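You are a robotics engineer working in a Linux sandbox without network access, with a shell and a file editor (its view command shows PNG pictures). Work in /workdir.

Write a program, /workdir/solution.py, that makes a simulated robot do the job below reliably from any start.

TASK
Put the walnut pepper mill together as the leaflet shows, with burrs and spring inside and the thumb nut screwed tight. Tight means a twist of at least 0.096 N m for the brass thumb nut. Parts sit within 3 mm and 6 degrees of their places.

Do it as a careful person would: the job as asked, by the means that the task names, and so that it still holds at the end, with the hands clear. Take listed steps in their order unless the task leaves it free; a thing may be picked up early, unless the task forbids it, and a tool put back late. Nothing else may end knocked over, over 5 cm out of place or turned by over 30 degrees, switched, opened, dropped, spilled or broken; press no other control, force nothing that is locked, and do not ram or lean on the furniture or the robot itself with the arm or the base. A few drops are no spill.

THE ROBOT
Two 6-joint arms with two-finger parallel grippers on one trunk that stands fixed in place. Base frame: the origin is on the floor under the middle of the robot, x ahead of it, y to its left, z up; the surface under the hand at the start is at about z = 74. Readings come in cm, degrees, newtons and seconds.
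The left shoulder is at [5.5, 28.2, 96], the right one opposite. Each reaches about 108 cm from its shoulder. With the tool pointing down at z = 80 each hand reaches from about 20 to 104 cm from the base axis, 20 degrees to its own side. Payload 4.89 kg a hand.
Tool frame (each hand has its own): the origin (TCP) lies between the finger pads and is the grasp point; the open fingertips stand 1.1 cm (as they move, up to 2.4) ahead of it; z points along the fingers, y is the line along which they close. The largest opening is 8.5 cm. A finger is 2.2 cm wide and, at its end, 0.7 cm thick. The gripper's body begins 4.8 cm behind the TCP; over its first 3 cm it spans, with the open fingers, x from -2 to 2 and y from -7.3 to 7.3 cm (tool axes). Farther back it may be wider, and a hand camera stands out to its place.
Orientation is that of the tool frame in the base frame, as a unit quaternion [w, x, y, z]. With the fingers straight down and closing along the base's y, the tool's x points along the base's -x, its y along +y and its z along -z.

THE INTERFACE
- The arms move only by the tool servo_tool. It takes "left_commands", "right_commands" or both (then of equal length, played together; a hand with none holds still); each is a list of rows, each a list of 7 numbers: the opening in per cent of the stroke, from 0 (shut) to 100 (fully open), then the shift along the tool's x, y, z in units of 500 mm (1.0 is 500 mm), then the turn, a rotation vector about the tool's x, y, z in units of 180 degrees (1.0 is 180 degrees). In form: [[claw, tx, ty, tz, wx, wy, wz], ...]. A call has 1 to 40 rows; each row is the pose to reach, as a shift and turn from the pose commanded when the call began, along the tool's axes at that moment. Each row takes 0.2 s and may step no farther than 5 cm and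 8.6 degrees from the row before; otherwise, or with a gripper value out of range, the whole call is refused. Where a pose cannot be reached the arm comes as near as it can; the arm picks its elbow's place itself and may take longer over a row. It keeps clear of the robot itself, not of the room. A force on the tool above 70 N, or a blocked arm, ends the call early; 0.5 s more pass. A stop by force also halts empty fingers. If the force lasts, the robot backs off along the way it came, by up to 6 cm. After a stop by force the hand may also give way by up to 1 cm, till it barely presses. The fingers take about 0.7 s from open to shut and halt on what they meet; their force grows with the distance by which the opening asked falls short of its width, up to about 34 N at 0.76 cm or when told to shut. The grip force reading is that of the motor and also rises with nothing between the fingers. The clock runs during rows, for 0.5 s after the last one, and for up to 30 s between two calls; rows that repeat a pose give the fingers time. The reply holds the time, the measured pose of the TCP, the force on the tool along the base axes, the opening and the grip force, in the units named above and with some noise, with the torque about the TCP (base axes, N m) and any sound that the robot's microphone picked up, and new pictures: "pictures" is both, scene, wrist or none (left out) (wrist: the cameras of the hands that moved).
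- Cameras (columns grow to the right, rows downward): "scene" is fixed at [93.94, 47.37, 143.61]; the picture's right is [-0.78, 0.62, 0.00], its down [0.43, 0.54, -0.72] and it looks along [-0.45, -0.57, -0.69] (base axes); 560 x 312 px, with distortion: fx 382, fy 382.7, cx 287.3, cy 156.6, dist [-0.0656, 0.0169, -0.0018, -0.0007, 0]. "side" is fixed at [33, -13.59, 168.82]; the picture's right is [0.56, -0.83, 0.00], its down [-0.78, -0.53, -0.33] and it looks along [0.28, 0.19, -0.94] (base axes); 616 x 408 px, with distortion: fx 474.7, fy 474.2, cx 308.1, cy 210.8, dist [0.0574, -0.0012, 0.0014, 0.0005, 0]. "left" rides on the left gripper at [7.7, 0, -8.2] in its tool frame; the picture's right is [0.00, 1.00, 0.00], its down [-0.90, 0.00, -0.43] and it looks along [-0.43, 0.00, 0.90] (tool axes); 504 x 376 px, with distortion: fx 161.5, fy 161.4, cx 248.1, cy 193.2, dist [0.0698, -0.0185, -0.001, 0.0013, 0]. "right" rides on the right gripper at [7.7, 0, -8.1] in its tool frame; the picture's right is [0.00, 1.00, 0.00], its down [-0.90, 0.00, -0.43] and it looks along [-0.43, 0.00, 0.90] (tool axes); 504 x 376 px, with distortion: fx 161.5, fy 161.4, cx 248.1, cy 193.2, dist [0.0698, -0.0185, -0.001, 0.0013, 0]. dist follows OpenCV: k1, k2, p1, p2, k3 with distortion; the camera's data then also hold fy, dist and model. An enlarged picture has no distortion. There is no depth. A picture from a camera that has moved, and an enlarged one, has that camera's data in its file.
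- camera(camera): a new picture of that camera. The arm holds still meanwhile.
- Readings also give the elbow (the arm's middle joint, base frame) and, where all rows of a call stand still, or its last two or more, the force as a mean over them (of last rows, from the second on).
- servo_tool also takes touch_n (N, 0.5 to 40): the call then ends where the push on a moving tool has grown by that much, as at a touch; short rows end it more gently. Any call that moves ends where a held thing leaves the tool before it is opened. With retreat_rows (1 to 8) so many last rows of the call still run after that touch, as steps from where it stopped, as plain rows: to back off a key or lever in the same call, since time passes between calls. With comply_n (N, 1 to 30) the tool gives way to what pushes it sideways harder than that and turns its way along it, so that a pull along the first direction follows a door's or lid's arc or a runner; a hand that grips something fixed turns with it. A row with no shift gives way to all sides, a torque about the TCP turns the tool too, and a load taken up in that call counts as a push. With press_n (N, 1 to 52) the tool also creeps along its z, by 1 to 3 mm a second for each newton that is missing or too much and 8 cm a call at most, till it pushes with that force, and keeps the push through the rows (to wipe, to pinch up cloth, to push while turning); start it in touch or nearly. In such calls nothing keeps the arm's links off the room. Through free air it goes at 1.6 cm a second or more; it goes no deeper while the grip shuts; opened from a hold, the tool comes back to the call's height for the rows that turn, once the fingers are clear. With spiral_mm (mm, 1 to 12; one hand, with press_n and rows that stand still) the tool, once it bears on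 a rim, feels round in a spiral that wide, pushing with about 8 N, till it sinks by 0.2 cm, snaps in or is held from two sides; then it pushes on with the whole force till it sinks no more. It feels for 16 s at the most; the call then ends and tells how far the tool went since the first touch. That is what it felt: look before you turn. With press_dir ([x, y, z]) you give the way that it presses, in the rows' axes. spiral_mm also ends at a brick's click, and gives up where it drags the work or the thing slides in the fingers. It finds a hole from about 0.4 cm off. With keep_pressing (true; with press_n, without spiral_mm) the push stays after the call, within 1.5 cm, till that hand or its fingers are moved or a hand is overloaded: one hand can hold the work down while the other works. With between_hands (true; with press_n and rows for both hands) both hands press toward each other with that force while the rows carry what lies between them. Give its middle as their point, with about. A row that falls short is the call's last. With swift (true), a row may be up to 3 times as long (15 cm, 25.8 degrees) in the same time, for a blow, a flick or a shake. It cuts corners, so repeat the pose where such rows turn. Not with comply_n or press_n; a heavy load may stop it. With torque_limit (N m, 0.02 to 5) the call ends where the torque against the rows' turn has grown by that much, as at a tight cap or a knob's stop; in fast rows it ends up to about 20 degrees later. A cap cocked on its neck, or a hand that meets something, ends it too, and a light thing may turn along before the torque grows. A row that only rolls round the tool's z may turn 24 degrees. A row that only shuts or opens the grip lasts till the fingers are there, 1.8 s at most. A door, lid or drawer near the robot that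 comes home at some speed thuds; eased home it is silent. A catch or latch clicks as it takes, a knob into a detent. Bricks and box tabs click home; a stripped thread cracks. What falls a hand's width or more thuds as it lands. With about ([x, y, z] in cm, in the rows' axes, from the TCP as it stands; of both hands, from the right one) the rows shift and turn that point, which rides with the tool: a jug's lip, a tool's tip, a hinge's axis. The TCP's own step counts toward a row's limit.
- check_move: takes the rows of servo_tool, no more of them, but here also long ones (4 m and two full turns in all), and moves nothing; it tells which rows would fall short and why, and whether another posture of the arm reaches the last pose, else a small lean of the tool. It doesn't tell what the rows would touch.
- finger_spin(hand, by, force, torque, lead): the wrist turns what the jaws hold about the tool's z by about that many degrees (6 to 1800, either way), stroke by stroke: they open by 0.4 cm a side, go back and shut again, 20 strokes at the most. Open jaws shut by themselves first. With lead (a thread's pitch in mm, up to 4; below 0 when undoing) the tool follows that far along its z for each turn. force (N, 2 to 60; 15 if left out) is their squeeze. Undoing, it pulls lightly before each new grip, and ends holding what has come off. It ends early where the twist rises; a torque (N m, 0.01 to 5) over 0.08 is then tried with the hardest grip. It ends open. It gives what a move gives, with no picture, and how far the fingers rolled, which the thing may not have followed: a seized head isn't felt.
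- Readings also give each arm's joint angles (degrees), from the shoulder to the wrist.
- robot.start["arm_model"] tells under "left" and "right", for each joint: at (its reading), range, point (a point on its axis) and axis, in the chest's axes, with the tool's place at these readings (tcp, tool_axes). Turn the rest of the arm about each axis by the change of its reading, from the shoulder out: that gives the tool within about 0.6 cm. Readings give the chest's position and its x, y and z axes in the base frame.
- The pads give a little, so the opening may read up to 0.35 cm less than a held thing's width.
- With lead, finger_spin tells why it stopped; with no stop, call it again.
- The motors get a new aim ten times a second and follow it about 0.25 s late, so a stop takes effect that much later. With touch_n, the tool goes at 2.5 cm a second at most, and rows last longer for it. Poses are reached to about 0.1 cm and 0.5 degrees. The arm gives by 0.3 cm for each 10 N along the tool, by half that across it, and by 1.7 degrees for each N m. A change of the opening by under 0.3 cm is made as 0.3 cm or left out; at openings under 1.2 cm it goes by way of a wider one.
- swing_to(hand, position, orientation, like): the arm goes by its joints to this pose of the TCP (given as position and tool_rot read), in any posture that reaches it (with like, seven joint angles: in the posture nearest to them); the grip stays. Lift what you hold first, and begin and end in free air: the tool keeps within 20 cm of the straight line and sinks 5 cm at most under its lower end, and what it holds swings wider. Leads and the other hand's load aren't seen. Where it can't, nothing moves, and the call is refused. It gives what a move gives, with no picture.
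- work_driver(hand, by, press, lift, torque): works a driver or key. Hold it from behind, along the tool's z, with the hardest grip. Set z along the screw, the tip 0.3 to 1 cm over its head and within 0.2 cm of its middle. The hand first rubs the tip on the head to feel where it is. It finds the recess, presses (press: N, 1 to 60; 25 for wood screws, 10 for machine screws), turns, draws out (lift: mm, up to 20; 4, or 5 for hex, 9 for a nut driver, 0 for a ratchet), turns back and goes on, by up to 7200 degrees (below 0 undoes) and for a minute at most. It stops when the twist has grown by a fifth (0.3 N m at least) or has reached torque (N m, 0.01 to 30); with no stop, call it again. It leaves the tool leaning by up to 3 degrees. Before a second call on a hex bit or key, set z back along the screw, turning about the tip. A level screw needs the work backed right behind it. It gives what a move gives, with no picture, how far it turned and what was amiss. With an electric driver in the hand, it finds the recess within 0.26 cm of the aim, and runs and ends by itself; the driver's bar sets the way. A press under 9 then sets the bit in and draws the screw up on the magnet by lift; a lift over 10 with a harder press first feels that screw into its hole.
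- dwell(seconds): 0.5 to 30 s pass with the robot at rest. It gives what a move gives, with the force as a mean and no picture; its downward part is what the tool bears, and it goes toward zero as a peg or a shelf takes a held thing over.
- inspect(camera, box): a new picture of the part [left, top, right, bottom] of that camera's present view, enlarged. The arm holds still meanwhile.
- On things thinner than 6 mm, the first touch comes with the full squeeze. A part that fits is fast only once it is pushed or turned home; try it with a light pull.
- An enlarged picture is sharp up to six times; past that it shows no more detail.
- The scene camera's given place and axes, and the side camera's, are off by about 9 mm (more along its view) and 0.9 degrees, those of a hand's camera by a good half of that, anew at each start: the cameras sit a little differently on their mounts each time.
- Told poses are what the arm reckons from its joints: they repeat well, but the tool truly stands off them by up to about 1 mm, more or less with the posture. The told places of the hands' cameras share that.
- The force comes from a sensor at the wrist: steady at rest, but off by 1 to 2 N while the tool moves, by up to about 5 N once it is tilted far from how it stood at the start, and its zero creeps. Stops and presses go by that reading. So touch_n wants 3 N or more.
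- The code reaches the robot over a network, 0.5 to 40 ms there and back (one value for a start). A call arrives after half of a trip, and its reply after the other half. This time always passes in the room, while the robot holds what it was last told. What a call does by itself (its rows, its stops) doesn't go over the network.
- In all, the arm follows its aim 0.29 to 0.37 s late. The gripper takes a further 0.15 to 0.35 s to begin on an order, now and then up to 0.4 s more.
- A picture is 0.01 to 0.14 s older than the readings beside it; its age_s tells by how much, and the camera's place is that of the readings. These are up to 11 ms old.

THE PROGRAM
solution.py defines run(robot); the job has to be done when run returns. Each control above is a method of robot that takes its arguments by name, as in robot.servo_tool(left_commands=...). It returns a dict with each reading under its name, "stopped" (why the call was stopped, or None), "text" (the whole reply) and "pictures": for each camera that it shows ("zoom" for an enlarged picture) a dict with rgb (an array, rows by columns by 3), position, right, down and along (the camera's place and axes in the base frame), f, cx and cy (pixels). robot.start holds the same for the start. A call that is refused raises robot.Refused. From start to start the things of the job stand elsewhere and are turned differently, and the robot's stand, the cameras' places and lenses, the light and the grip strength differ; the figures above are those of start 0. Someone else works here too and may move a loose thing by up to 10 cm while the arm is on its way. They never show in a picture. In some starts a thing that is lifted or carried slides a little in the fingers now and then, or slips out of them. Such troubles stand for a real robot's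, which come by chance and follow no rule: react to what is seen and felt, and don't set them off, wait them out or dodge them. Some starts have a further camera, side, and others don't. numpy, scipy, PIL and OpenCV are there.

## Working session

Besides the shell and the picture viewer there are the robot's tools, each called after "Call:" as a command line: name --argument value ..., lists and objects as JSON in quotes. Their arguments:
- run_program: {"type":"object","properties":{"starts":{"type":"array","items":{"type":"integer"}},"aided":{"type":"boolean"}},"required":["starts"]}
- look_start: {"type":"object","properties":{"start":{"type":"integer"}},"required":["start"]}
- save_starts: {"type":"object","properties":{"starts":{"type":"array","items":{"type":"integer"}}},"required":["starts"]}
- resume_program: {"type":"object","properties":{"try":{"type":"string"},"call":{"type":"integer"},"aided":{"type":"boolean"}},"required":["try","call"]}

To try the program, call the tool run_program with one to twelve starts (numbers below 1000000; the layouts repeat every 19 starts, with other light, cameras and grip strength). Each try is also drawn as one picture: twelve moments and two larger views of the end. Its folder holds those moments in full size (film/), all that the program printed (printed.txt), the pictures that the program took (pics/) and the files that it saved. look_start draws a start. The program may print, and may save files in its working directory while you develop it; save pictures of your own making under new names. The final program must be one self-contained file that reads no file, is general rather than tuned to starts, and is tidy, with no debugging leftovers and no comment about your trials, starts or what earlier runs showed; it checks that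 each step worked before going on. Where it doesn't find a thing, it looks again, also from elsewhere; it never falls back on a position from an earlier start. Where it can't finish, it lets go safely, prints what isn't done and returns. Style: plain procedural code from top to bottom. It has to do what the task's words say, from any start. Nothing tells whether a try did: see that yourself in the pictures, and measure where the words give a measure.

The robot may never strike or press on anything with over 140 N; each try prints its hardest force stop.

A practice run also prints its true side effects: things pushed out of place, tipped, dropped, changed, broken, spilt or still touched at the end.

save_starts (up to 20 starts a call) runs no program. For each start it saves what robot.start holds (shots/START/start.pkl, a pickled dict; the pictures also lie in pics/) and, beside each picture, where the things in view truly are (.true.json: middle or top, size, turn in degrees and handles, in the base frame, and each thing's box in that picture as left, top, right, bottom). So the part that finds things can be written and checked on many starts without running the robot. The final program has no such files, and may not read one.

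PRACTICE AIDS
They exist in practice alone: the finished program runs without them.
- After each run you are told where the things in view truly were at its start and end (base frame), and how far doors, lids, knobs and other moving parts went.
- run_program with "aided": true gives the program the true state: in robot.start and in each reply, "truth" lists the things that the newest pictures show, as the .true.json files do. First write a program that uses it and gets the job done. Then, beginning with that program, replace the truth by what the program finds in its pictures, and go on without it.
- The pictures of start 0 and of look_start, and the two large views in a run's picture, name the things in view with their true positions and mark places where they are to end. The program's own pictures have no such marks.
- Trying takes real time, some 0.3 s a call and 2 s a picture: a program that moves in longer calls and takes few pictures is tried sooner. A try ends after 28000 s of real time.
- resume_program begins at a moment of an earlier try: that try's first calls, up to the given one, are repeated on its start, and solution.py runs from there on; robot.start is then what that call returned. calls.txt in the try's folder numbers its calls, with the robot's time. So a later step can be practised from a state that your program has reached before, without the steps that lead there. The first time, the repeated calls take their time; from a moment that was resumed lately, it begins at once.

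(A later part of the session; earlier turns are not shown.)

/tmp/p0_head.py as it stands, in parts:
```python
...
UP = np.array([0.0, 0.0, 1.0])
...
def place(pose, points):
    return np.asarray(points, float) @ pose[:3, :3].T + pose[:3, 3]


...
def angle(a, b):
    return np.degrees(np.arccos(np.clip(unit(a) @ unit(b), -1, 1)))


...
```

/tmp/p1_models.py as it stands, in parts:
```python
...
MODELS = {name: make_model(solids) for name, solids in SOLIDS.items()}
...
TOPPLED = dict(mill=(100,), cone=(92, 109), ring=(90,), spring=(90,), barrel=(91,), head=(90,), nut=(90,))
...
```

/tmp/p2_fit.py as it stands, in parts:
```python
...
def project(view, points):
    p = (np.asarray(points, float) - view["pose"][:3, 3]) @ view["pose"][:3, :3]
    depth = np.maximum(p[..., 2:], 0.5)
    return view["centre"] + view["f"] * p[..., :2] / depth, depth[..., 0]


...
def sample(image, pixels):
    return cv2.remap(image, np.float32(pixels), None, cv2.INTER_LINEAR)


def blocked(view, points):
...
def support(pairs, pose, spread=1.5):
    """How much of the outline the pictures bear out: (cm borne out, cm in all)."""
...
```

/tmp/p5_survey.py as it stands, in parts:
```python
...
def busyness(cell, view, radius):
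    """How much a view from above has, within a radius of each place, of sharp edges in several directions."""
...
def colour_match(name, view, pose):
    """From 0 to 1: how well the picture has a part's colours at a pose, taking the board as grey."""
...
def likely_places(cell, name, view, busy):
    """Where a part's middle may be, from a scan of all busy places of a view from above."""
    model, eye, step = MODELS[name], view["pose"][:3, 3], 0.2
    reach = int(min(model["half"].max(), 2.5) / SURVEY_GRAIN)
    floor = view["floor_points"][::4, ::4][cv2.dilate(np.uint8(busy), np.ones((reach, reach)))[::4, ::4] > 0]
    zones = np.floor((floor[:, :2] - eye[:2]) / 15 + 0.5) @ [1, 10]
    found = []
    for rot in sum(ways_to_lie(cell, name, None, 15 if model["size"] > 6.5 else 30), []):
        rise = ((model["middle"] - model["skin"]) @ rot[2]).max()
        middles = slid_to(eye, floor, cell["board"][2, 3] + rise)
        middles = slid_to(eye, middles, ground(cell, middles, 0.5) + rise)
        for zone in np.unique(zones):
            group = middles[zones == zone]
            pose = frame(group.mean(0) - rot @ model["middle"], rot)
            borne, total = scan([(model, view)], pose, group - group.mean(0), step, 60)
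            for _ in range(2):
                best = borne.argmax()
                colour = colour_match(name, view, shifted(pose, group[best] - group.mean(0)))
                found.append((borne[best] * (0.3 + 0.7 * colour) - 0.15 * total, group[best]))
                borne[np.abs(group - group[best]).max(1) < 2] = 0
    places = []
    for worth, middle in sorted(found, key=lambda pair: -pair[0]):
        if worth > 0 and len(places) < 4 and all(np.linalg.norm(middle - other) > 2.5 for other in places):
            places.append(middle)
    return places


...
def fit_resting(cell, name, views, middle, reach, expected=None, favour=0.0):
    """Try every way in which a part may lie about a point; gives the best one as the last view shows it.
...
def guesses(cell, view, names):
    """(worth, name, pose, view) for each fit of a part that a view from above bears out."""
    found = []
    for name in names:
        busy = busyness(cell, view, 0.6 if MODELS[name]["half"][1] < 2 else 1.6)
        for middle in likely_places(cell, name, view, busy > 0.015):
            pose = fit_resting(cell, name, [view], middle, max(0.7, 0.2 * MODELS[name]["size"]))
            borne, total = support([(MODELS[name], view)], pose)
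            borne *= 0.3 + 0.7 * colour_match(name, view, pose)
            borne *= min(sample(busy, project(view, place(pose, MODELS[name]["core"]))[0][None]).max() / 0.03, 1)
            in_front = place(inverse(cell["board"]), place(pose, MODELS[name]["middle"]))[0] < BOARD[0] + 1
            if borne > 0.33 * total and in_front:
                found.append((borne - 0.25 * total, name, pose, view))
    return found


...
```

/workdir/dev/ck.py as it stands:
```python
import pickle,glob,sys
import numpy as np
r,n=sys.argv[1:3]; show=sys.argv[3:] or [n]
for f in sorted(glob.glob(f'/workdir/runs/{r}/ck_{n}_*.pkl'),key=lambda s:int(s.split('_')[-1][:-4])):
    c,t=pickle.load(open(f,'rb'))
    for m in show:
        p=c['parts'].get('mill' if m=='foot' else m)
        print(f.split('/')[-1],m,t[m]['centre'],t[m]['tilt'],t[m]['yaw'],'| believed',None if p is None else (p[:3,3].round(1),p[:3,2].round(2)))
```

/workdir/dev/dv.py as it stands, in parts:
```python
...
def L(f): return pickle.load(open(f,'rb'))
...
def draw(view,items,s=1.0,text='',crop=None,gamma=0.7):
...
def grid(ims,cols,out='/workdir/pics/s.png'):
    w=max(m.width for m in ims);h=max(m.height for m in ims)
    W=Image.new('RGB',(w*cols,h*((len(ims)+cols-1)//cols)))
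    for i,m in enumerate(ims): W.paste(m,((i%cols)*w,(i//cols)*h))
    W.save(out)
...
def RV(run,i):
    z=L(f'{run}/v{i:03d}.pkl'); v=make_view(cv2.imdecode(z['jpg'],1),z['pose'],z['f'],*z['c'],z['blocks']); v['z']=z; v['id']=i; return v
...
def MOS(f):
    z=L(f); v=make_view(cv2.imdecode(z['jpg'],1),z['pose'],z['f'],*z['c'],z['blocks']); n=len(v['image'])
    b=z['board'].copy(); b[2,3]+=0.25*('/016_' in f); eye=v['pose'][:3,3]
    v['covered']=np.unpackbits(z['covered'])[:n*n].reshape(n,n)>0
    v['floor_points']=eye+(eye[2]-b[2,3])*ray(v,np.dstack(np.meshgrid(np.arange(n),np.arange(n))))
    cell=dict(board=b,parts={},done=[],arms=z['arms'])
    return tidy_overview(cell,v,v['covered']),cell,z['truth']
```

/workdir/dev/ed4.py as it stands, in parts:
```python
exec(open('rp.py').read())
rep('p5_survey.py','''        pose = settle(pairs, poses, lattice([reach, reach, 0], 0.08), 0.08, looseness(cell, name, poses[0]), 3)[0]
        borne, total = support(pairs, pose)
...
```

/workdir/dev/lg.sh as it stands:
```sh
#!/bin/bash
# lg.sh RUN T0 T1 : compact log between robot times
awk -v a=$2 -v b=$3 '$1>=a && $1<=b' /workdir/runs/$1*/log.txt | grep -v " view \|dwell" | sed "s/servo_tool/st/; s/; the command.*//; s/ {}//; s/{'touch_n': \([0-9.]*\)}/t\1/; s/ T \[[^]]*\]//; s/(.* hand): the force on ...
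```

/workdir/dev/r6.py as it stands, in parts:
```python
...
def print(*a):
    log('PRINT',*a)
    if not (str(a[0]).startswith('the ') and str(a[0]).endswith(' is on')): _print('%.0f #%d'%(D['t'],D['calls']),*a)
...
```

```bash
cd /workdir/dev; cat > t36.py <<'E'
exec(open('dv.py').read())
run='/workdir/runs/025_start43'
cell,truth=L(run+'/ck_nut_470.pkl')
print(truth['nut'])
ims=[]
for tilts in ((90,),(90,125,145,165)):
    TOPPLED['nut']=tilts
    for ids in ([152],[152,153],[170],[170,171],[186,187],[188,189]):
        vs=[RV(run,i) for i in ids]
        exp=vs[-1]['z']['parts']['nut']
        t=time.time()
        p=fit_resting(cell,'nut',vs,place(exp,MODELS['nut']['middle']),1.0 if len(ids)==1 else .5,exp,0.5 if len(ids)==1 else .15)
        s=np.divide(*support([(MODELS['nut'],vs[-1])],p,2.5))
        print(tilts,ids,place(p,MODELS['nut']['middle']),p[:3,2],'tilt %.0f share %.2f  %.1fs'%(angle(p[:3,2],UP),s,time.time()-t))
        ims.append(draw(vs[-1],[(MODELS['nut'],p)],260,'%s %.2f'%(ids,s),crop=(place(p,MODELS['nut']['middle']),2.0)))
grid(ims,6)
E
OMP_NUM_THREADS=1 python t36.py
```

```text
{'name': 'brass thumb nut', 'centre': [61.4, -11.5, 76.2], 'size': [2.0, 2.0, 1.9], 'yaw': -26.0, 'tilt': 141, 'foot_top_z': [74.6, 77.8]}
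(90,) [152] [ 48.029 -16.077  74.948] [ 0.065 -0.069 -0.996] tilt 175 share 0.75  0.3s
(90,) [152, 153] [ 47.97  -16.102  74.84 ] [-0.035 -0.086 -0.996] tilt 175 share 0.76  0.6s
(90,) [170] [ 61.335 -11.484  76.161] [-0.001 -0.     1.   ] tilt 0 share 0.50  0.3s
(90,) [170, 171] [ 61.303 -11.512  76.164] [-0.001 -0.001  1.   ] tilt 0 share 0.34  0.6s
(90,) [186, 187] [ 61.247 -11.491  76.337] [-0.586 -0.802  0.114] tilt 83 share 0.56  0.5s
(90,) [188, 189] [ 61.299 -11.509  76.191] [-0.297 -0.954 -0.031] tilt 92 share 0.32  0.6s
(90, 125, 145, 165) [152] [ 48.143 -16.193  75.022] [ 0.187 -0.192 -0.964] tilt 164 share 0.78  0.7s
(90, 125, 145, 165) [152, 153] [ 48.165 -16.18   75.044] [ 0.175 -0.187 -0.967] tilt 165 share 0.83  1.2s
(90, 125, 145, 165) [170] [ 61.351 -11.468  76.202] [ 0.013 -0.621 -0.783] tilt 142 share 0.81  0.6s
(90, 125, 145, 165) [170, 171] [ 61.358 -11.471  76.203] [ 0.015 -0.624 -0.781] tilt 141 share 0.79  1.1s
(90, 125, 145, 165) [186, 187] [ 61.327 -11.468  76.214] [ 0.018 -0.624 -0.781] tilt 141 share 0.80  1.1s
(90, 125, 145, 165) [188, 189] [ 61.31  -11.484  76.19 ] [ 0.015 -0.623 -0.782] tilt 141 share 0.82  1.1s
```

View /workdir/pics/s.png

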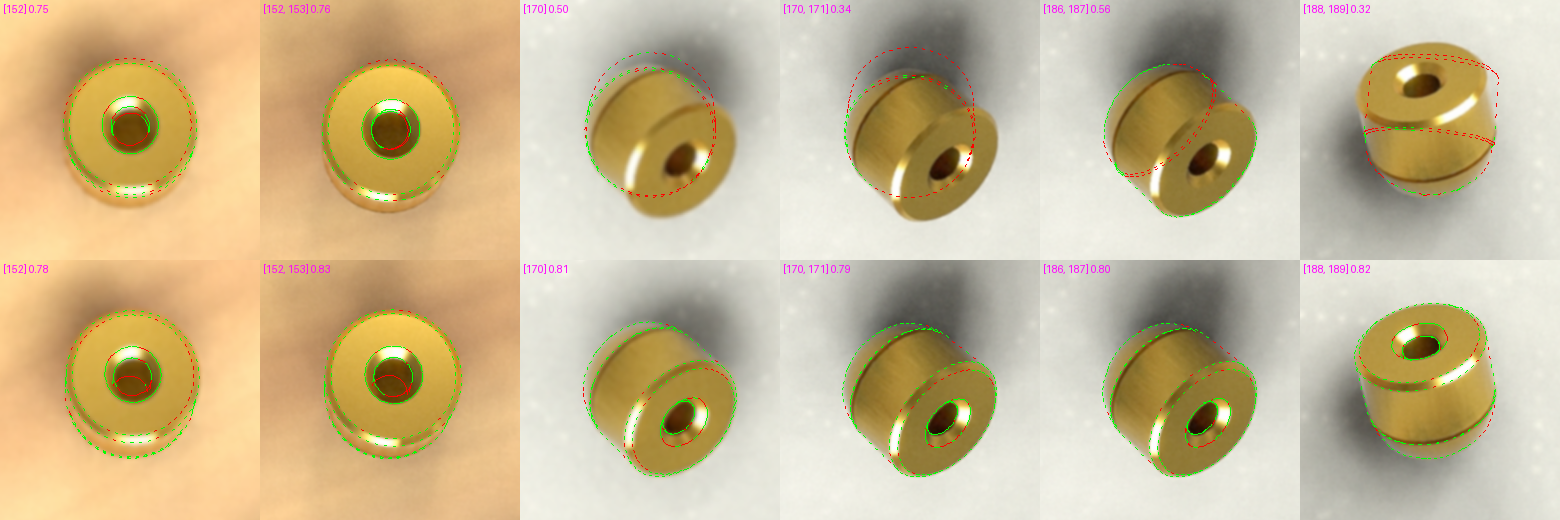

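```bash
cd /workdir/dev; python ck.py 021_start5 nut; grep -n "nut\]\|'nut'\|rest nut\|TOUCH\|changed by" ../runs/021_start5/log.txt | awk -F: '$1>300' | cut -c1-150 | head -50; ls -d ../runs/*start24 ../runs/*start5 ../runs/*start62 2>/dev/null
```

```text
ck_nut_258.pkl nut [48.2, -16.2, 74.9] 166 -82.0 | believed (array([ 48. , -16. ,  75.9]), array([ 0.1 , -0.09, -0.99]))
ck_nut_275.pkl nut [56.8, -14.2, 76.1] 166 -40.0 | believed (array([ 56.9, -13.9,  75.2]), array([0.01, 0.02, 1.  ]))
ck_nut_278.pkl nut [56.8, -14.2, 76.1] 166 -40.0 | believed (array([ 56.6, -14.5,  77.1]), array([ 0.09,  0.2 , -0.98]))
ck_nut_295.pkl nut [60.8, -16.2, 76.1] 166 2.0 | believed (array([ 60.9, -15.8,  75.2]), array([-0.  , -0.01,  1.  ]))
ck_nut_406.pkl nut [58.2, 18.2, 76.1] 166 26.0 | believed (array([58.6, 18.1, 75.3]), array([0.01, 0.06, 1.  ]))
ck_nut_410.pkl nut [58.2, 18.2, 76.1] 166 26.0 | believed (array([58. , 18.2, 77.1]), array([ 0.2 , -0.02, -0.98]))
ck_nut_428.pkl nut [64.7, 18.3, 76.1] 180 0.0 | believed (array([64.6, 18.2, 75.2]), array([ 0.  , -0.02,  1.  ]))
ck_nut_521.pkl nut [55.8, -0.5, 76.2] 90 125.0 | believed (array([63.1,  0. , 89.2]), array([-0., -0.,  1.]))
ck_nut_541.pkl nut [55.8, -0.5, 76.2] 90 125.0 | believed (array([63.1,  0.1, 89.2]), array([-0., -0.,  1.]))
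ck_nut_578.pkl nut [55.8, -0.5, 76.2] 90 125.0 | believed (array([55.8, -0.5, 75.2]), array([ 0., -0.,  1.]))
ck_nut_594.pkl nut [58.7, -13.8, 76.2] 90 170.0 | believed (array([ 58.7, -14.8,  76.2]), array([0.17, 0.99, 0.01]))
ck_nut_625.pkl nut [56.5, -24.4, 76.2] 86 51.0 | believed (array([ 57.1, -23.7,  75.4]), array([-0.09, -0.15,  0.98]))
ck_nut_628.pkl nut [56.5, -24.4, 76.2] 86 51.0 | believed (array([ 55.7, -24.1,  76.2]), array([ 0.87, -0.48,  0.09]))
ck_nut_646.pkl nut [60.9, -17.8, 76.1] 0 42.0 | believed (array([ 60.9, -17.8,  75.2]), array([ 0.  , -0.04,  1.  ]))
349:490.4 #222 servo_tool right 6 {'touch_n': 4} [62.71  0.18 88.36] F [0.3, -0.4, 0.3] T [0.04, 0.0, 0.03] w 5.15 j7 -10.4 stopped in row 6 (right ha
415:598.2    rest nut [78] 0.77 [ 48.12 -15.95  74.  ] z [0. 0. 1.] yaw -0.0
419:609.7    fit ['nut'] [78, 79] 0.41 [ 48.3  -15.96  74.01] z [-0. -0.  1.] yaw 0.0
425:616.2    fit ['nut'] [80] 0.59 [-0.03 -0.    2.53] z [-0.02  0.   -1.  ] yaw -164.9
426:616.2    fit ['nut'] [80] 0.63 [-0.01 -0.01  2.54] z [-0.05  0.01 -1.  ] yaw -164.5
430:634.0 #273 servo_tool right 17 {'touch_n': 3.5} [ 56.91 -13.85  77.82] F [1.0, -1.0, 0.0] T [0.14, 0.13, 0.02] w 1.95 j7 -44.3 stopped in row 17 (
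433:639.2 == shift ['nut'] -> None
439:647.8    rest nut [81] 0.66 [ 56.61 -14.54  77.11] z [ 0.09  0.2  -0.98] yaw -0.6
445:660.7    rest nut [82] 0.66 [ 56.65 -14.21  75.2 ] z [-0. -0.  1.] yaw -0.0
449:671.3    fit ['nut'] [82, 83] 0.46 [ 56.61 -14.21  75.19] z [-0. -0.  1.] yaw -0.3
455:678.3    fit ['nut'] [84] 0.61 [-0.41 -0.01  2.52] z [ 0.01 -0.   -1.  ] yaw -164.8
456:678.3    fit ['nut'] [84] 0.62 [-0.42  0.    2.51] z [ 0.03 -0.01 -1.  ] yaw -164.7
460:696.1 #293 servo_tool right 17 {'touch_n': 3.5} [ 60.71 -16.19  77.78] F [0.0, -0.4, 0.7] T [0.06, -0.02, 0.02] w 1.95 j7 -47.4 stopped in row 17 
463:701.0 == shift ['nut'] -> None
469:710.0    rest nut [85] 0.66 [ 60.8 -16.5  75.2] z [-0. -0.  1.] yaw 0.0
473:717.7    fit ['nut'] [85, 86] 0.45 [ 60.84 -16.48  75.2 ] z [ 0. -0.  1.] yaw -0.4
479:724.5    fit ['nut'] [87] 0.57 [-0.03  0.02  2.61] z [-0.01  0.   -1.  ] yaw 149.6
480:724.5    fit ['nut'] [87] 0.65 [ 0.06 -0.03  2.65] z [-0.18  0.07 -0.98] yaw 150.3
495:757.9    fit ['nut'] [90] 0.64 [ 0.1  -0.04  2.59] z [-0.18  0.07 -0.98] yaw 151.2
496:757.9    fit ['nut'] [90] 0.64 [ 0.09 -0.03  2.6 ] z [-0.17  0.06 -0.98] yaw 150.8
500:765.5 #323 servo_tool left 14 {'touch_n': 4} [62.46  0.11 92.48] F [-0.4, -0.2, 0.7] T [0.05, -0.05, 0.02] w 1.95 j7 3.4 stopped in row 8 (left ha
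504:770.3 #326 servo_tool left 14 {'touch_n': 4} [62.42  0.26 92.45] F [-1.1, 0.4, 0.6] T [-0.04, -0.07, -0.02] w 1.95 j7 3.8 stopped in row 9 (left h
508:774.7 #329 servo_tool left 13 {'touch_n': 4} [62.73  0.18 92.5 ] F [0.1, 0.3, 0.6] T [-0.05, -0.02, 0.0] w 1.95 j7 3.3 stopped in row 7 (left hand
512:779.4 #332 servo_tool left 14 {'touch_n': 4} [62.54  0.22 92.47] F [-0.2, 0.5, 1.1] T [-0.08, 0.03, 0.0] w 1.95 j7 3.8 stopped in row 8 (left hand
516:784.1 #335 servo_tool left 14 {'touch_n': 4} [62.56  0.28 92.48] F [0.3, 0.5, 0.3] T [-0.08, 0.03, -0.01] w 1.95 j7 3.2 stopped in row 8 (left han
526:788.0    fit ['nut'] [93] 0.64 [ 0.09 -0.03  2.62] z [-0.18  0.06 -0.98] yaw 152.3
527:788.0    fit ['nut'] [93] 0.66 [ 0.09 -0.01  2.62] z [-0.18  0.05 -0.98] yaw 151.5
531:795.8 #345 servo_tool left 14 {'touch_n': 4} [62.5   0.15 92.48] F [-0.7, 0.2, 0.7] T [-0.04, -0.05, -0.01] w 1.95 j7 4.8 stopped in row 8 (left h
535:800.8 #348 servo_tool left 14 {'touch_n': 4} [62.33  0.27 92.41] F [-0.9, 0.3, 0.8] T [-0.06, -0.09, 0.0] w 1.95 j7 4.8 stopped in row 10 (left ha
539:805.4 #351 servo_tool left 13 {'touch_n': 4} [62.76 -0.02 92.5 ] F [-0.3, 0.2, 0.6] T [-0.05, -0.07, -0.01] w 1.95 j7 4.8 stopped in row 8 (left h
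543:810.1 #354 servo_tool left 14 {'touch_n': 4} [62.49 -0.13 92.45] F [-0.4, 0.3, 0.4] T [-0.08, -0.01, 0.0] w 1.95 j7 5.4 stopped in row 8 (left han
547:814.6 #357 servo_tool left 13 {'touch_n': 4} [62.68  0.36 92.49] F [-0.3, 0.5, 0.5] T [-0.07, -0.03, 0.0] w 1.95 j7 4.4 stopped in row 7 (left han
557:818.6    fit ['nut'] [96] 0.62 [ 0.09 -0.03  2.62] z [-0.18  0.06 -0.98] yaw 153.2
558:818.6    fit ['nut'] [96] 0.64 [ 0.08 -0.01  2.62] z [-0.18  0.04 -0.98] yaw 152.8
563:827.8 #368 servo_tool left 14 {'touch_n': 4} [62.44  0.14 92.46] F [-0.3, 0.1, 0.6] T [-0.01, 0.0, 0.0] w 1.95 j7 6.0 stopped in row 9 (left hand)
567:832.8 #371 servo_tool left 13 {'touch_n': 4} [62.25  0.06 92.38] F [-0.5, 0.4, 0.4] T [-0.08, 0.03, 0.0] w 1.95 j7 6.2 stopped in row 10 (left han
571:837.1 #374 servo_tool left 12 {'touch_n': 4} [62.69  0.21 92.52] F [-0.6, 0.0, 0.2] T [-0.03, -0.13, 0.0] w 1.95 j7 5.9 stopped in row 6 (left han
575:842.1 #377 servo_tool left 14 {'touch_n': 4} [62.49 -0.12 92.43] F [-0.6, 0.5, 1.0] T [-0.1, -0.05, 0.0] w 1.95 j7 6.1 stopped in row 10 (left han
579:846.8 #380 servo_tool left 13 {'touch_n': 4} [62.4   0.31 92.44] F [-1.1, 0.4, 0.5] T [-0.04, -0.13, 0.01] w 1.95 j7 5.9 stopped in row 9 (left ha
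617:955.0    rest nut [109] 0.62 [58.   18.19 77.1 ] z [ 0.2  -0.02 -0.98] yaw 0.2
623:964.8    rest nut [110] 0.63 [58.05 18.25 75.2 ] z [-0. -0.  1.] yaw -0.0
628:976.7    fit ['nut'] [110, 111] 0.44 [58.01 18.19 75.19] z [-0. -0.  1.] yaw -0.1
634:983.5    fit ['nut'] [112] 0.47 [-0.26  0.    2.46] z [ 0.01 -0.   -1.  ] yaw 164.8
635:983.5    fit ['nut'] [112] 0.65 [-0.44  0.02  2.38] z [ 0.24 -0.02 -0.97] yaw 165.5
639:1000.8 #426 servo_tool left 17 {'touch_n': 3.5} [64.92 18.12 77.78] F [-0.6, 0.6, 0.3] T [-0.06, -0.03, 0.01] w 1.95 j7 -26.7 stopped in row 17 (l
642:1005.8 == shift ['nut'] -> None
648:1010.3    rest nut [113] 0.75 [64.9 18.3 75.2] z [ 0. -0.  1.] yaw 0.0
652:1018.1    fit ['nut'] [113, 114] 0.61 [64.93 18.25 75.21] z [ 0. -0.  1.] yaw 0.1
658:1024.9    fit ['nut'] [115] 0.59 [-0.15  0.01  2.73] z [-0.01 -0.   -1.  ] yaw 164.5
659:1024.9    fit ['nut'] [115] 0.66 [-0.07  0.01  2.81] z [-0.19 -0.   -0.98] yaw 164.1
../runs/007_start5
../runs/016_start24
../runs/020_start5
../runs/021_start5
```

```bash
cd /workdir/dev; cat ../runs/025_start55/printed.txt; python ck.py 025_start55 cone; ./lg.sh 025_start55 0 700 160 | grep -n "rest\|PRINT\|fit \['cone\|t6\|TOUCH\|left the\|check" | cut -c1-170 | head -70
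```

```text
89 #31 the cone is not where it should be
199 #64 the cone is not to be made out between the fingers
355 #109 the cone is not where it should be
454 #141 the fingers met something on their way to the cone
1357 #519 the nut stands a twist of 0.20 N m
1389 #532 the mill is put together
ck_cone_28.pkl cone [58.4, -15.9, 76.0] 0 2.0 | believed (array([64.8, -0.8, 76.5]), array([-0.65, -0.67, -0.37]))
ck_cone_53.pkl cone [58.4, -15.9, 76.0] 0 2.0 | believed (array([ 57.9, -16.1,  76.2]), array([-0.99, -0.16, -0.06]))
ck_cone_102.pkl cone [62.7, -25.4, 76.1] 111 85.0 | believed (array([ 62.7, -24.6,  76.4]), array([ 0.15, -0.94, -0.31]))
ck_cone_132.pkl cone [67.2, -28.7, 76.2] 90 144.0 | believed (array([ 69.2, -29.4,  76.4]), array([-0.  ,  0.96, -0.29]))
ck_cone_158.pkl cone [67.2, -28.8, 76.2] 90 143.0 | believed (array([ 66.9, -29.4,  76.2]), array([ 0.6 ,  0.8 , -0.03]))
ck_cone_176.pkl cone [62.7, 7.8, 76.0] 0 29.0 | believed (array([62.8,  7.9, 75.2]), array([0., 0., 1.]))
18:50.5 checkpoint cone 28
22:89.2    rest cone [19] 0.20 [64.55 -2.26 76.19] z [-0.73  0.68 -0.02] yaw 48.5
23:89.2 PRINT the cone is not where it should be
38:147.3 checkpoint cone 53
42:181.5    rest cone [34] 0.32 [ 57.6  -16.1   76.23] z [-0.98 -0.2  -0.06] yaw -97.0
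45:190.6    rest cone [34, 35] 0.30 [ 57.73 -16.07  76.43] z [-0.94 -0.2  -0.26] yaw -135.4
47:195.6 #61 st right 7 t6 [ 56.75 -16.23  77.81] F [-0.4, -0.3, 1.8] w 3.51 j7 2.3  
50:198.9    fit ['cone'] [36] 0.17 [-0.49  0.04  1.43] z [1.   0.03 0.  ] yaw -88.3
51:198.9    fit ['cone'] [36] 0.26 [-1.03  0.11  1.26] z [ 0.95 -0.04  0.3 ] yaw -81.7
52:198.9 PRINT the cone is not to be made out between the fingers
61:271.5 #83 st right 17 t3.5 [ 63.08 -25.64  78.67] F [0.1, 0.4, -2.0] w 1.95 j7 50.1 stopped in row 3 TOUCH
71:313.6 checkpoint cone 102
75:346.0    rest cone [61] 0.59 [ 62.67 -24.8   76.44] z [ 0.11 -0.94 -0.34] yaw 11.3
79:354.9    rest cone [61, 62] 0.30 [ 62.7  -24.75  76.45] z [ 0.1  -0.94 -0.33] yaw 6.4
80:354.9 PRINT the cone is not where it should be
96:404.3 checkpoint cone 132
100:440.3    rest cone [77] 0.50 [ 68.84 -29.7   76.25] z [-0.01  0.99 -0.11] yaw 0.4
104:449.5    rest cone [77, 78] 0.30 [ 68.86 -29.82  76.07] z [-0.01  1.   -0.01] yaw 0.5
106:453.6 #141 st right 7 t6 [ 68.82 -27.71  79.26] F [0.5, 1.0, 3.0] w 3.51 j7 -79.5 stopped in row 5 TOUCH
107:453.6 PRINT the fingers met something on their way to the cone
115:497.7 checkpoint cone 158
119:531.5    rest cone [91] 0.65 [ 66.71 -29.23  76.2 ] z [ 0.62  0.78 -0.03] yaw -40.7
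123:540.4    rest cone [91, 92] 0.57 [ 66.74 -29.27  76.18] z [0.6  0.8  0.02] yaw -35.1
125:544.7 #167 st right 7 t6 [ 68.08 -27.61  77.9 ] F [1.7, 1.8, 0.2] w 3.48 j7 -39.4  
128:548.3    fit ['cone'] [93] 0.59 [0.81 0.01 2.7 ] z [-0.82  0.   -0.57] yaw -123.1
129:548.3    fit ['cone'] [93] 0.62 [ 0.62 -0.02  2.88] z [-0.78  0.01 -0.63] yaw -123.2
137:573.2 checkpoint cone 176
141:583.4    rest cone [94] 0.62 [62.63  7.71 75.2 ] z [-0.  0.  1.] yaw 27.5
144:592.2    rest cone [94, 95] 0.59 [62.64  7.74 75.2 ] z [-0.  0.  1.] yaw 28.0
146:596.1 #184 st left 6 t6 [62.68  7.5  77.96] F [1.7, 0.3, 0.5] w 3.59 j7 -33.6  
149:599.7    fit ['cone'] [96] 0.65 [-1.12 -0.    2.61] z [ 0.46 -0.   -0.89] yaw 90.3
150:599.7    fit ['cone'] [96] 0.64 [-1.12  0.    2.61] z [ 0.47 -0.   -0.89] yaw 90.3
155:608.6    fit ['cone'] [99] 0.67 [-1.1   0.01  2.58] z [ 0.46 -0.   -0.89] yaw 90.0
156:608.6    fit ['cone'] [99] 0.67 [-1.08  0.01  2.56] z [ 0.46 -0.   -0.89] yaw 90.1
161:616.5 #197 st left 21 t4 [61.31 -4.28 92.54] F [-0.1, -0.3, -0.1] w 1.92 j7 -122.5 stopped in row 10 TOUCH
169:634.0 == lower ['left', np.float64(3.3), 0.5] -> 3.3497079897870634
171:637.5 == lower ['left', np.float64(2.1), 0.1] -> 2.1097079897870685
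182:647.2 PRINT the cone is on
183:647.2 checkpoint ring 210
188:660.6    rest ring [102] 0.69 [52.47 -6.42 75.2 ] z [ 0. -0.  1.] yaw -0.0
193:668.5    rest ring [102, 103] 0.62 [52.51 -6.47 75.19] z [0.01 0.   1.  ] yaw 1.0
197:672.5 #219 st right 7 t6 [52.44 -6.32 77.84] F [1.1, 0.7, 1.8] w 4.81 j7 -54.4  
215:698.8 == lower ['right', np.float64(3.45), 0.5] -> 3.4509893024724363
```

```bash
cd /workdir/dev; cat > t37.py <<'E'
exec(open('dv.py').read())
run='/workdir/runs/025_start55'
ims=[]
for i in (34,35,61,62,77,78,91,92,94,95):
    v=RV(run,i); t=v['z']['truth']['cone']
    ims.append(draw(v,[],300,'%d floor %.1f'%(i,v['floor']),crop=(np.array(t['centre']),2.2),gamma=1.0))
grid(ims,5)
E
OMP_NUM_THREADS=1 python t37.py
```

```text
(no output)
```

View /workdir/pics/s.png

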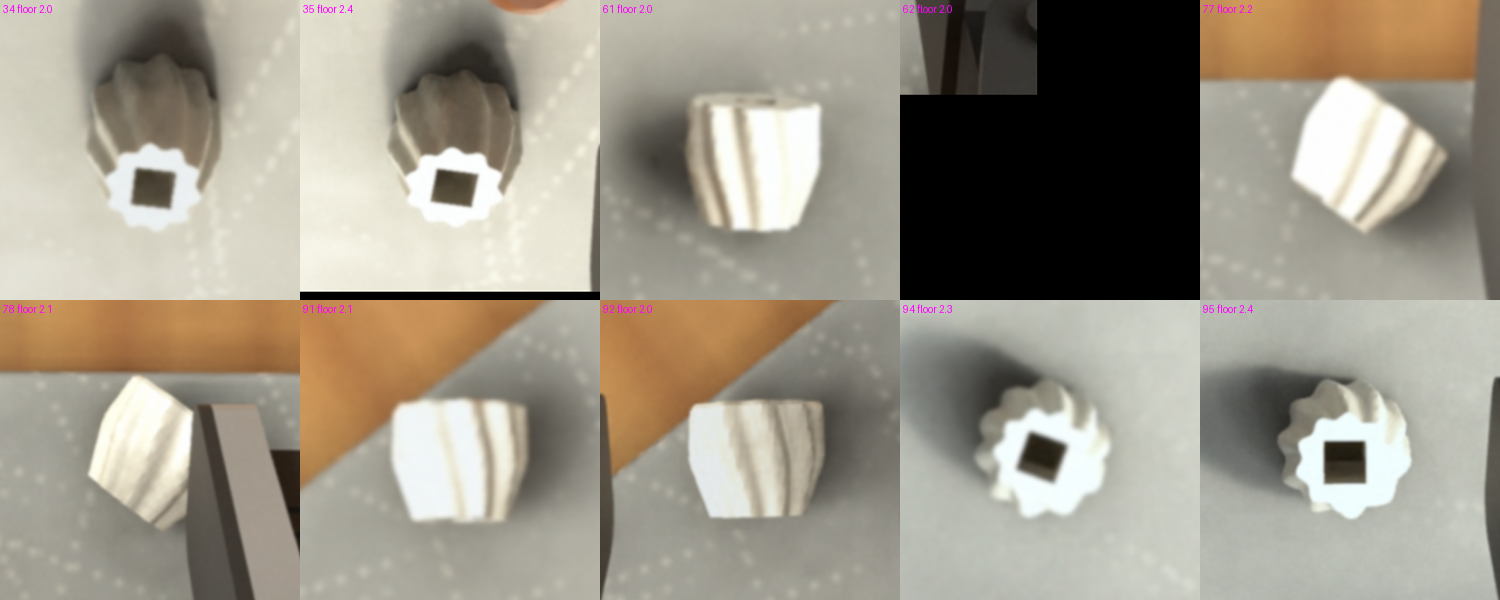

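```bash
cd /workdir/dev; sed -n 60,120p dv.py; ls ../runs/025_start55/mos*; grep guesses ../runs/025_start55/log.txt | head -8 | while read l; do echo "$l" | tr ';' '\n' | grep -i "cone\|guesses" | tr '\n' ';' | cut -c1-300; echo; done
```

```text
    ims=[]; seen={}
    for nm,vs,pose,q in L(run+'/fits.pkl'):
        for i,vp in vs:
            if i in ids: seen[i]=(nm,vp,pose,q)
    for i in ids:
        v=RV(run,i)
        if i not in seen: ims.append(draw(v,[],s=s/504,text=str(i))); continue
        nm,vp,pose,q=seen[i]; M=MODELS[nm] if isinstance(nm,str) else make_model(fixc(nm))
        v=seen_from(v,v['pose']@inverse(vp))
        ims.append(draw(v,[(M,pose)],s=s/504,text='%d %.2f'%(i,q)))
    grid(ims,cols)
def MOS(f):
    z=L(f); v=make_view(cv2.imdecode(z['jpg'],1),z['pose'],z['f'],*z['c'],z['blocks']); n=len(v['image'])
    b=z['board'].copy(); b[2,3]+=0.25*('/016_' in f); eye=v['pose'][:3,3]
    v['covered']=np.unpackbits(z['covered'])[:n*n].reshape(n,n)>0
    v['floor_points']=eye+(eye[2]-b[2,3])*ray(v,np.dstack(np.meshgrid(np.arange(n),np.arange(n))))
    cell=dict(board=b,parts={},done=[],arms=z['arms'])
    return tidy_overview(cell,v,v['covered']),cell,z['truth']
../runs/025_start55/mos_102.pkl
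../runs/025_start55/mos_124.pkl
../runs/025_start55/mos_132.pkl
../runs/025_start55/mos_150.pkl
../runs/025_start55/mos_158.pkl
../runs/025_start55/mos_20.pkl
../runs/025_start55/mos_28.pkl
../runs/025_start55/mos_45.pkl
../runs/025_start55/mos_53.pkl
../runs/025_start55/mos_73.pkl
../runs/025_start55/mos_80.pkl
../runs/025_start55/mos_94.pkl
13.8 guesses mill 38 [61.7 -4.3 82.6] t0; cone 3 [53.3 13.4 76.2] t90;

50.5 guesses mill 44 [61.7 -4.2 82.6] t0; cone 2 [ 57.1 -16.3  76.2] t92; cone 2 [ 66.6 -14.8  76.2] t91; cone 3 [64.3 -1.4 76.2] t112; cone 2 [ 52.9 -16.1  76.2] t89;

110.7 guesses mill 38 [61.7 -4.3 82.6] t0;

147.3 guesses mill 44 [61.7 -4.2 82.6] t0; cone 2 [ 57.1 -16.3  76.2] t93; cone 1 [ 66.6 -14.8  76.2] t91; cone 2 [ 53.  -16.2  76.2] t89; cone 3 [64.4 -1.1 76.2] t90;

208.3 guesses mill 37 [61.6 -4.2 82.6] t0;

234.3 guesses mill 45 [61.6 -4.4 82.6] t0;

283.8 guesses mill 38 [61.7 -4.2 82.6] t0; cone 3 [53.3 13.4 76.2] t90;

313.6 guesses mill 43 [61.7 -4.2 82.6] t0; cone 5 [ 62.8 -25.4  76.2] t108; cone 1 [ 53.4 -16.3  76.2] t93; cone 2 [ 66.7 -14.5  76.2] t90;
```

```bash
cd /workdir/dev; cat > t38.py <<'E'
exec(open('dv.py').read())
run='/workdir/runs/025_start55'
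ims=[]
for n in (28,53,102,132,158):
    v,cell,truth=MOS(f'{run}/mos_{n}.pkl'); t=truth['cone']; c=np.array(t['centre'])
    busy=busyness(cell,v,0.6)
    pl=likely_places(cell,'cone',v,busy>0.015)
    print(n,c,t['tilt'],'places',np.round(pl,1).tolist())
    p=fit_resting(cell,'cone',[v],c,0.7); b,tot=support([(MODELS['cone'],v)],p)
    print('   at truth: tilt %.0f'%angle(p[:3,2],UP),place(p,MODELS['cone']['middle']),'borne %.1f total %.1f colour %.2f busy %.3f'%(b,tot,colour_match('cone',v,p),sample(busy,project(v,place(p,MODELS['cone']['core']))[0][None]).max()))
    ims.append(draw(v,[(MODELS['cone'],p)],300,str(n),crop=(c,3),gamma=1))
grid(ims,5)
E
OMP_NUM_THREADS=1 python t38.py; ls t2*.py | tr '\n' ' '; grep -l "mos_" t*.py
```

```text
28 [ 58.4 -15.9  76. ] 0 places [[57.0, -16.4, 76.1], [64.4, -1.1, 76.2], [66.8, -14.6, 76.0], [52.9, -16.2, 76.2]]
   at truth: tilt 0 [ 58.448 -15.835  76.   ] borne 8.2 total 17.9 colour 1.00 busy 0.123
53 [ 58.4 -15.9  76. ] 0 places [[57.2, -16.2, 76.1], [66.8, -14.6, 76.0], [52.9, -16.2, 76.2], [64.4, -1.1, 76.2]]
   at truth: tilt 0 [ 58.461 -15.838  76.   ] borne 8.4 total 17.9 colour 1.00 busy 0.119
102 [ 62.7 -25.4  76.1] 111 places [[63.0, -25.3, 76.1], [52.9, -16.2, 76.2], [66.6, -14.8, 76.1], [52.9, -20.6, 76.2]]
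   at truth: tilt 108 [ 62.79  -25.395  76.164] borne 8.6 total 15.0 colour 1.00 busy 0.105
132 [ 67.2 -28.7  76.2] 90 places [[69.1, -28.7, 76.1], [66.4, -28.3, 76.1], [64.4, -1.1, 76.2], [52.9, -3.9, 76.2]]
   at truth: tilt 92 [ 67.31  -28.718  76.167] borne 7.1 total 11.5 colour 1.00 busy 0.045
158 [ 67.2 -28.8  76.2] 90 places [[67.3, -28.7, 76.1], [52.9, -3.9, 76.2], [64.4, -1.1, 76.2], [53.5, -17.5, 76.1]]
   at truth: tilt 92 [ 67.34  -28.736  76.165] borne 7.2 total 11.6 colour 1.00 busy 0.047
t2.py t20.py t21.py t22.py t23.py t24.py t25.py t26.py t27.py t28.py t29.py t13.py
t14.py
t15.py
t16.py
t17.py
t18.py
t19.py
t20.py
t38.py
```

View /workdir/pics/s.png

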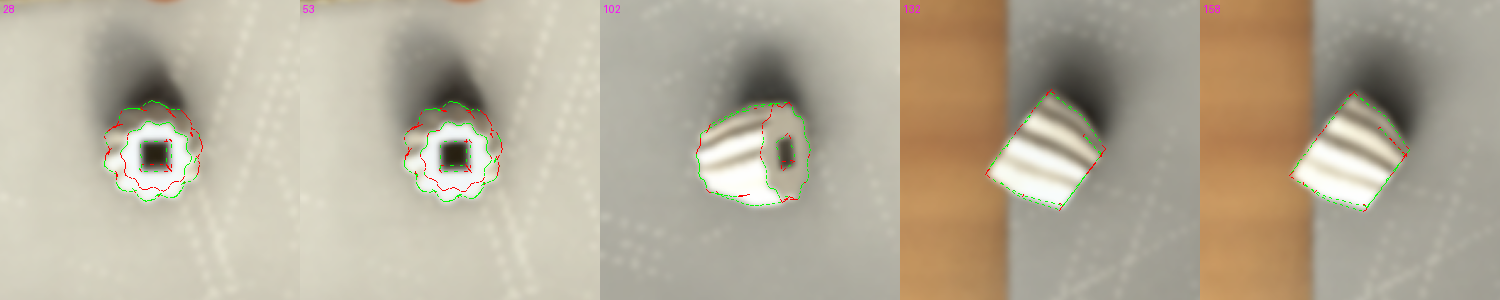

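```bash
cd /workdir/dev; cat t20.py | head -50; ls ../runs/02[2-5]*/mos_*.pkl | wc -l; cat t35.py
```

```text
from dv import *
def unwrap(v,pose):
    a=np.arange(360); prof=[(1.6,1.8),(1.28,1.8),(1.09,1.62),(1.09,1.0)]
    rz=np.concatenate([np.linspace(p,q,n,endpoint=False) for p,q,n in zip(prof,prof[1:],(16,14,30))])
    P=np.array([[[r*np.cos(np.radians(t)),r*np.sin(np.radians(t)),z] for t in a] for r,z in rz])
    return sample(np.float32(v['rgb']),project(v,place(pose,P))[0])
ims=[]
for run in ('013','008','011'):
  run=glob.glob(f'../runs/{run}*')[0]
  for nm,vs,pose,q in L(run+'/fits.pkl'):
    if nm=='ring' and pose[2,3]>70:
        v=RV(run,vs[-1][0]); u=unwrap(v,pose); g=u.sum(2)
        F=np.abs(np.fft.rfft(g-g.mean(1,keepdims=True),axis=1))[:,10:40]/g.mean(1,keepdims=True)/180; r,k=np.unravel_index(F.argmax(),F.shape); print(vs[-1][0],r,k+10,F.max())
        ims.append(Image.fromarray(np.uint8(255*(u/255)**.6)).resize((720,120)))
for f in sorted(glob.glob('../runs/016_*/mos_*.pkl'))[:12]:
    v,cell,T=MOS(f); c=np.array(T['ring']['centre'])
    if (np.abs(project(v,c)[0]-440)<400).all():
        pose=fit_resting(cell,'ring',[v],c,.5); u=unwrap(v,pose); g=u.sum(2)
        F=np.abs(np.fft.rfft(g-g.mean(1,keepdims=True),axis=1))[:,10:40]/g.mean(1,keepdims=True)/180; r,k=np.unravel_index(F.argmax(),F.shape); print(f[-18:],r,k+10,F.max(),angle(pose[:3,2],UP))
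        ims.append(Image.fromarray(np.uint8(255*(np.clip(u,0,255)/255)**.6)).resize((720,120)))
grid(ims,2)
146
from dv import *
import re,dv
for run in sys.argv[1:]:
  for d in sorted(glob.glob(f'../runs/{run}*')):
    out=[]
    for l in open(d+'/log.txt'):
        m=re.search(r'rest (\w+) \[(\d+), (\d+)\] (\S+) \[([^\]]*)\] z \[([^\]]*)\]',l)
        if not m or m.group(1)=='mill': continue
        n=m.group(1); vs=[RV(d,int(m.group(2))),RV(d,int(m.group(3)))]; z=vs[1]['z']
        cell=dict(board=z['board'],parts=dict(z['parts']),done=z['done']); e=cell['parts'][n]
        p=fit_resting(cell,n,vs,place(e,MODELS[n]['middle']),.5,e,.15); t=z['truth'][n]
        old=np.array(m.group(5).split(),float); oz=np.array(m.group(6).split(),float)
        tl=angle(p[:3,2],UP); bad=abs(tl-t['tilt'])>15 and not (n in('ring','spring') and abs(180-tl-t['tilt'])<15)
        err=(place(p,MODELS[n]['middle'])-t['centre'])[:2]
        share=np.divide(*support([(MODELS[n],vs[1])],p,2.5))
        if bad or np.hypot(*err)>.25 or share<.5 or np.linalg.norm(p[:2,3]-old[:2])>.1: print(d[8:],n,m.group(3),'BAD' if bad else '','tilt %.0f old %.0f true %d'%(tl,angle(oz,UP),t['tilt']),'err',err.round(2),'vs old',(p[:3,3]-old).round(2),'share %.2f'%share,flush=True)
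        out.append(n)
    print(d,len(out),flush=True)
```

```bash
cd /workdir/dev; cat > t39.py <<'E'
from dv import *
import dv,re
variant=sys.argv[1]; names=sys.argv[2].split(',')
src=open('p5_survey.py').read()
TOPPLED['nut']=(90,125,145,165)
if variant!='0':
    reach,nms,cnt=variant.split(',')
    src=src.replace('max(0.7, 0.2 *','max(%s, 0.2 *'%reach).replace('> 2.5 for other','> %s for other'%nms).replace('len(places) < 4','len(places) < %s'%cnt)
exec(src,dv.__dict__)
seen=set(); res={n:[] for n in names}; t0=time.time()
for f in sorted(glob.glob('../runs/02[2-5]*/mos_*.pkl')):
    z=L(f); eye=z['pose'][:3,3]; T=z['truth']; todo=[]
    for n in names:
        t=T[n]; c=np.array(t['centre'])
        key=(f.split('/')[2],n,tuple(np.round(eye[:2]/3)),tuple(np.round(c)))
        if key in seen or np.abs(c-eye)[:2].max()>16 or np.linalg.norm(c[:2]-T['foot']['centre'][:2])<2.6 or c[2]>80.5: continue
        seen.add(key); todo.append(n)
    if not todo: continue
    v,cell,_=MOS(f)
    for n in todo:
        c=np.array(T[n]['centre'])
        if blocked(v,c[None])[0]: continue
        g=sorted(dv.guesses(cell,v,[n]),key=lambda x:-x[0])
        d=[np.linalg.norm((place(p,MODELS[n]['middle'])-c)[:2]) for _,_,p,_ in g]
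        rank=next((k for k,x in enumerate(d) if x<.6),None)
        res[n].append(rank)
        if rank!=0: print(f[8:],n,'tilt',T[n]['tilt'],'rank',rank,'worth',[round(x[0],1) for x in g],'d',np.round(d,1),flush=True)
for n,r in res.items(): print(n,len(r),'first',r.count(0),'missed',r.count(None))
print('%.0f s'%(time.time()-t0))
E
export OMP_NUM_THREADS=1; (python t39.py 0 cone,nut,spring,ring > o1.txt 2>&1 &) ; python t39.py 1.6,1.8,5 cone,nut,spring,ring > o2.txt 2>&1; cat o1.txt; echo; cat o2.txt
```

```text
025_start55/mos_132.pkl cone tilt 90 rank None worth [np.float64(4.0), np.float64(2.9), np.float64(2.8)] d [ 2.  27.5  0.8]
025_start55/mos_28.pkl cone tilt 0 rank None worth [np.float64(2.9), np.float64(2.4), np.float64(1.8), np.float64(1.5)] d [15.7  1.4  5.5  8.2]
cone 19 first 17 missed 2
nut 20 first 20 missed 0
spring 5 first 5 missed 0
ring 22 first 22 missed 0
175 s

cone 19 first 19 missed 0
nut 20 first 20 missed 0
spring 5 first 5 missed 0
ring 22 first 22 missed 0
247 s
```

```bash
cd /workdir/dev; cat > t40.py <<'E'
from dv import *
import re,dv
TOPPLED['nut']=(90,125,145,165)
res={}
for run in sys.argv[1:]:
  for d in sorted(glob.glob(f'../runs/{run}*')):
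    for l in open(d+'/log.txt'):
        m=re.search(r'rest (\w+) \[(\d+)(?:, (\d+))?\] (\S+) \[([^\]]*)\] z \[([^\]]*)\]',l)
        if not m or m.group(1)=='mill': continue
        n=m.group(1); close=m.group(3) is not None
        vs=[RV(d,int(i)) for i in m.group(2,3) if i]; z=vs[-1]['z']
        cell=dict(board=z['board'],parts=dict(z['parts']),done=z['done']); e=cell['parts'][n]
        p=fit_resting(cell,n,vs,place(e,MODELS[n]['middle']),*((.5,e,.15) if close else (2.0,e,.5))); t=z['truth'][n]
        tl=angle(p[:3,2],UP); bad=abs(tl-t['tilt'])>15 and not (n in('ring','spring') and abs(180-tl-t['tilt'])<15)
        err=(place(p,MODELS[n]['middle'])-t['centre'])[:2]
        share=np.divide(*support([(MODELS[n],vs[-1])],p,2.5))
        wrong=bad or np.hypot(*err)>.5
        if wrong: print(d[8:],n,vs[-1]['id'],'close' if close else 'far','tilt %.0f true %d'%(tl,t['tilt']),'err',err.round(2),'share %.2f'%share,flush=True)
        else: res.setdefault((n,close),[]).append(share)
for k,v in sorted(res.items()): print(k,len(v),np.sort(v)[:5].round(2))
E
export OMP_NUM_THREADS=1; (python t40.py 024 023 022 > o1.txt 2>&1 &) ; python t40.py 025 > o2.txt 2>&1; sleep 20; cat o1.txt; echo; cat o2.txt
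```

```text
024_start18 crank 225 far tilt 94 true 90 err [-0.55  0.63] share 0.59
024_start39 disc 52 close tilt 1 true 0 err [ 5.22 -7.82] share 0.04
024_start44 ring 28 close tilt 0 true 0 err [-4.7  2.1] share 0.08
Traceback (most recent call last):
  File "/workdir/dev/t40.py", line 7, in <module>
    for l in open(d+'/log.txt'):
             ~~~~^^^^^^^^^^^^^^
FileNotFoundError: [Errno 2] No such file or directory: '../runs/023_start10/log.txt'

025_start43 nut 155 far tilt 91 true 141 err [-0.41 -0.33] share 0.28
025_start43 nut 210 far tilt 85 true 141 err [ 8.09 20.1 ] share 0.08
025_start47 cone 20 close tilt 0 true 0 err [-0.83  8.31] share 0.06
025_start55 cone 19 far tilt 90 true 0 err [ 4.83 12.5 ] share 0.34
025_start55 cone 35 close tilt 105 true 0 err [-1.43 -0.33] share 0.39
025_start55 cone 62 close tilt 109 true 90 err [-4.42  3.2 ] share 0.10
025_start55 cone 78 close tilt 90 true 90 err [ 1.65 -0.32] share 0.52
('barrel', False) 13 [0.78 0.78 0.79 0.8  0.81]
('barrel', True) 13 [0.77 0.79 0.8  0.81 0.82]
('cone', False) 17 [0.59 0.6  0.65 0.65 0.66]
('cone', True) 13 [0.57 0.69 0.7  0.71 0.73]
('crank', False) 12 [0.76 0.77 0.77 0.77 0.77]
('crank', True) 12 [0.66 0.73 0.73 0.75 0.76]
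('disc', False) 12 [0.75 0.76 0.76 0.77 0.79]
('disc', True) 12 [0.78 0.78 0.8  0.82 0.82]
('head', False) 13 [0.72 0.76 0.77 0.8  0.81]
('head', True) 13 [0.71 0.73 0.74 0.74 0.74]
('nut', False) 13 [0.78 0.78 0.79 0.8  0.81]
('nut', True) 13 [0.73 0.79 0.79 0.8  0.8 ]
('ring', False) 12 [0.72 0.72 0.75 0.76 0.76]
('ring', True) 12 [0.73 0.74 0.75 0.76 0.77]
('spring', False) 13 [0.71 0.74 0.75 0.76 0.77]
('spring', True) 13 [0.64 0.68 0.69 0.69 0.7 ]
```

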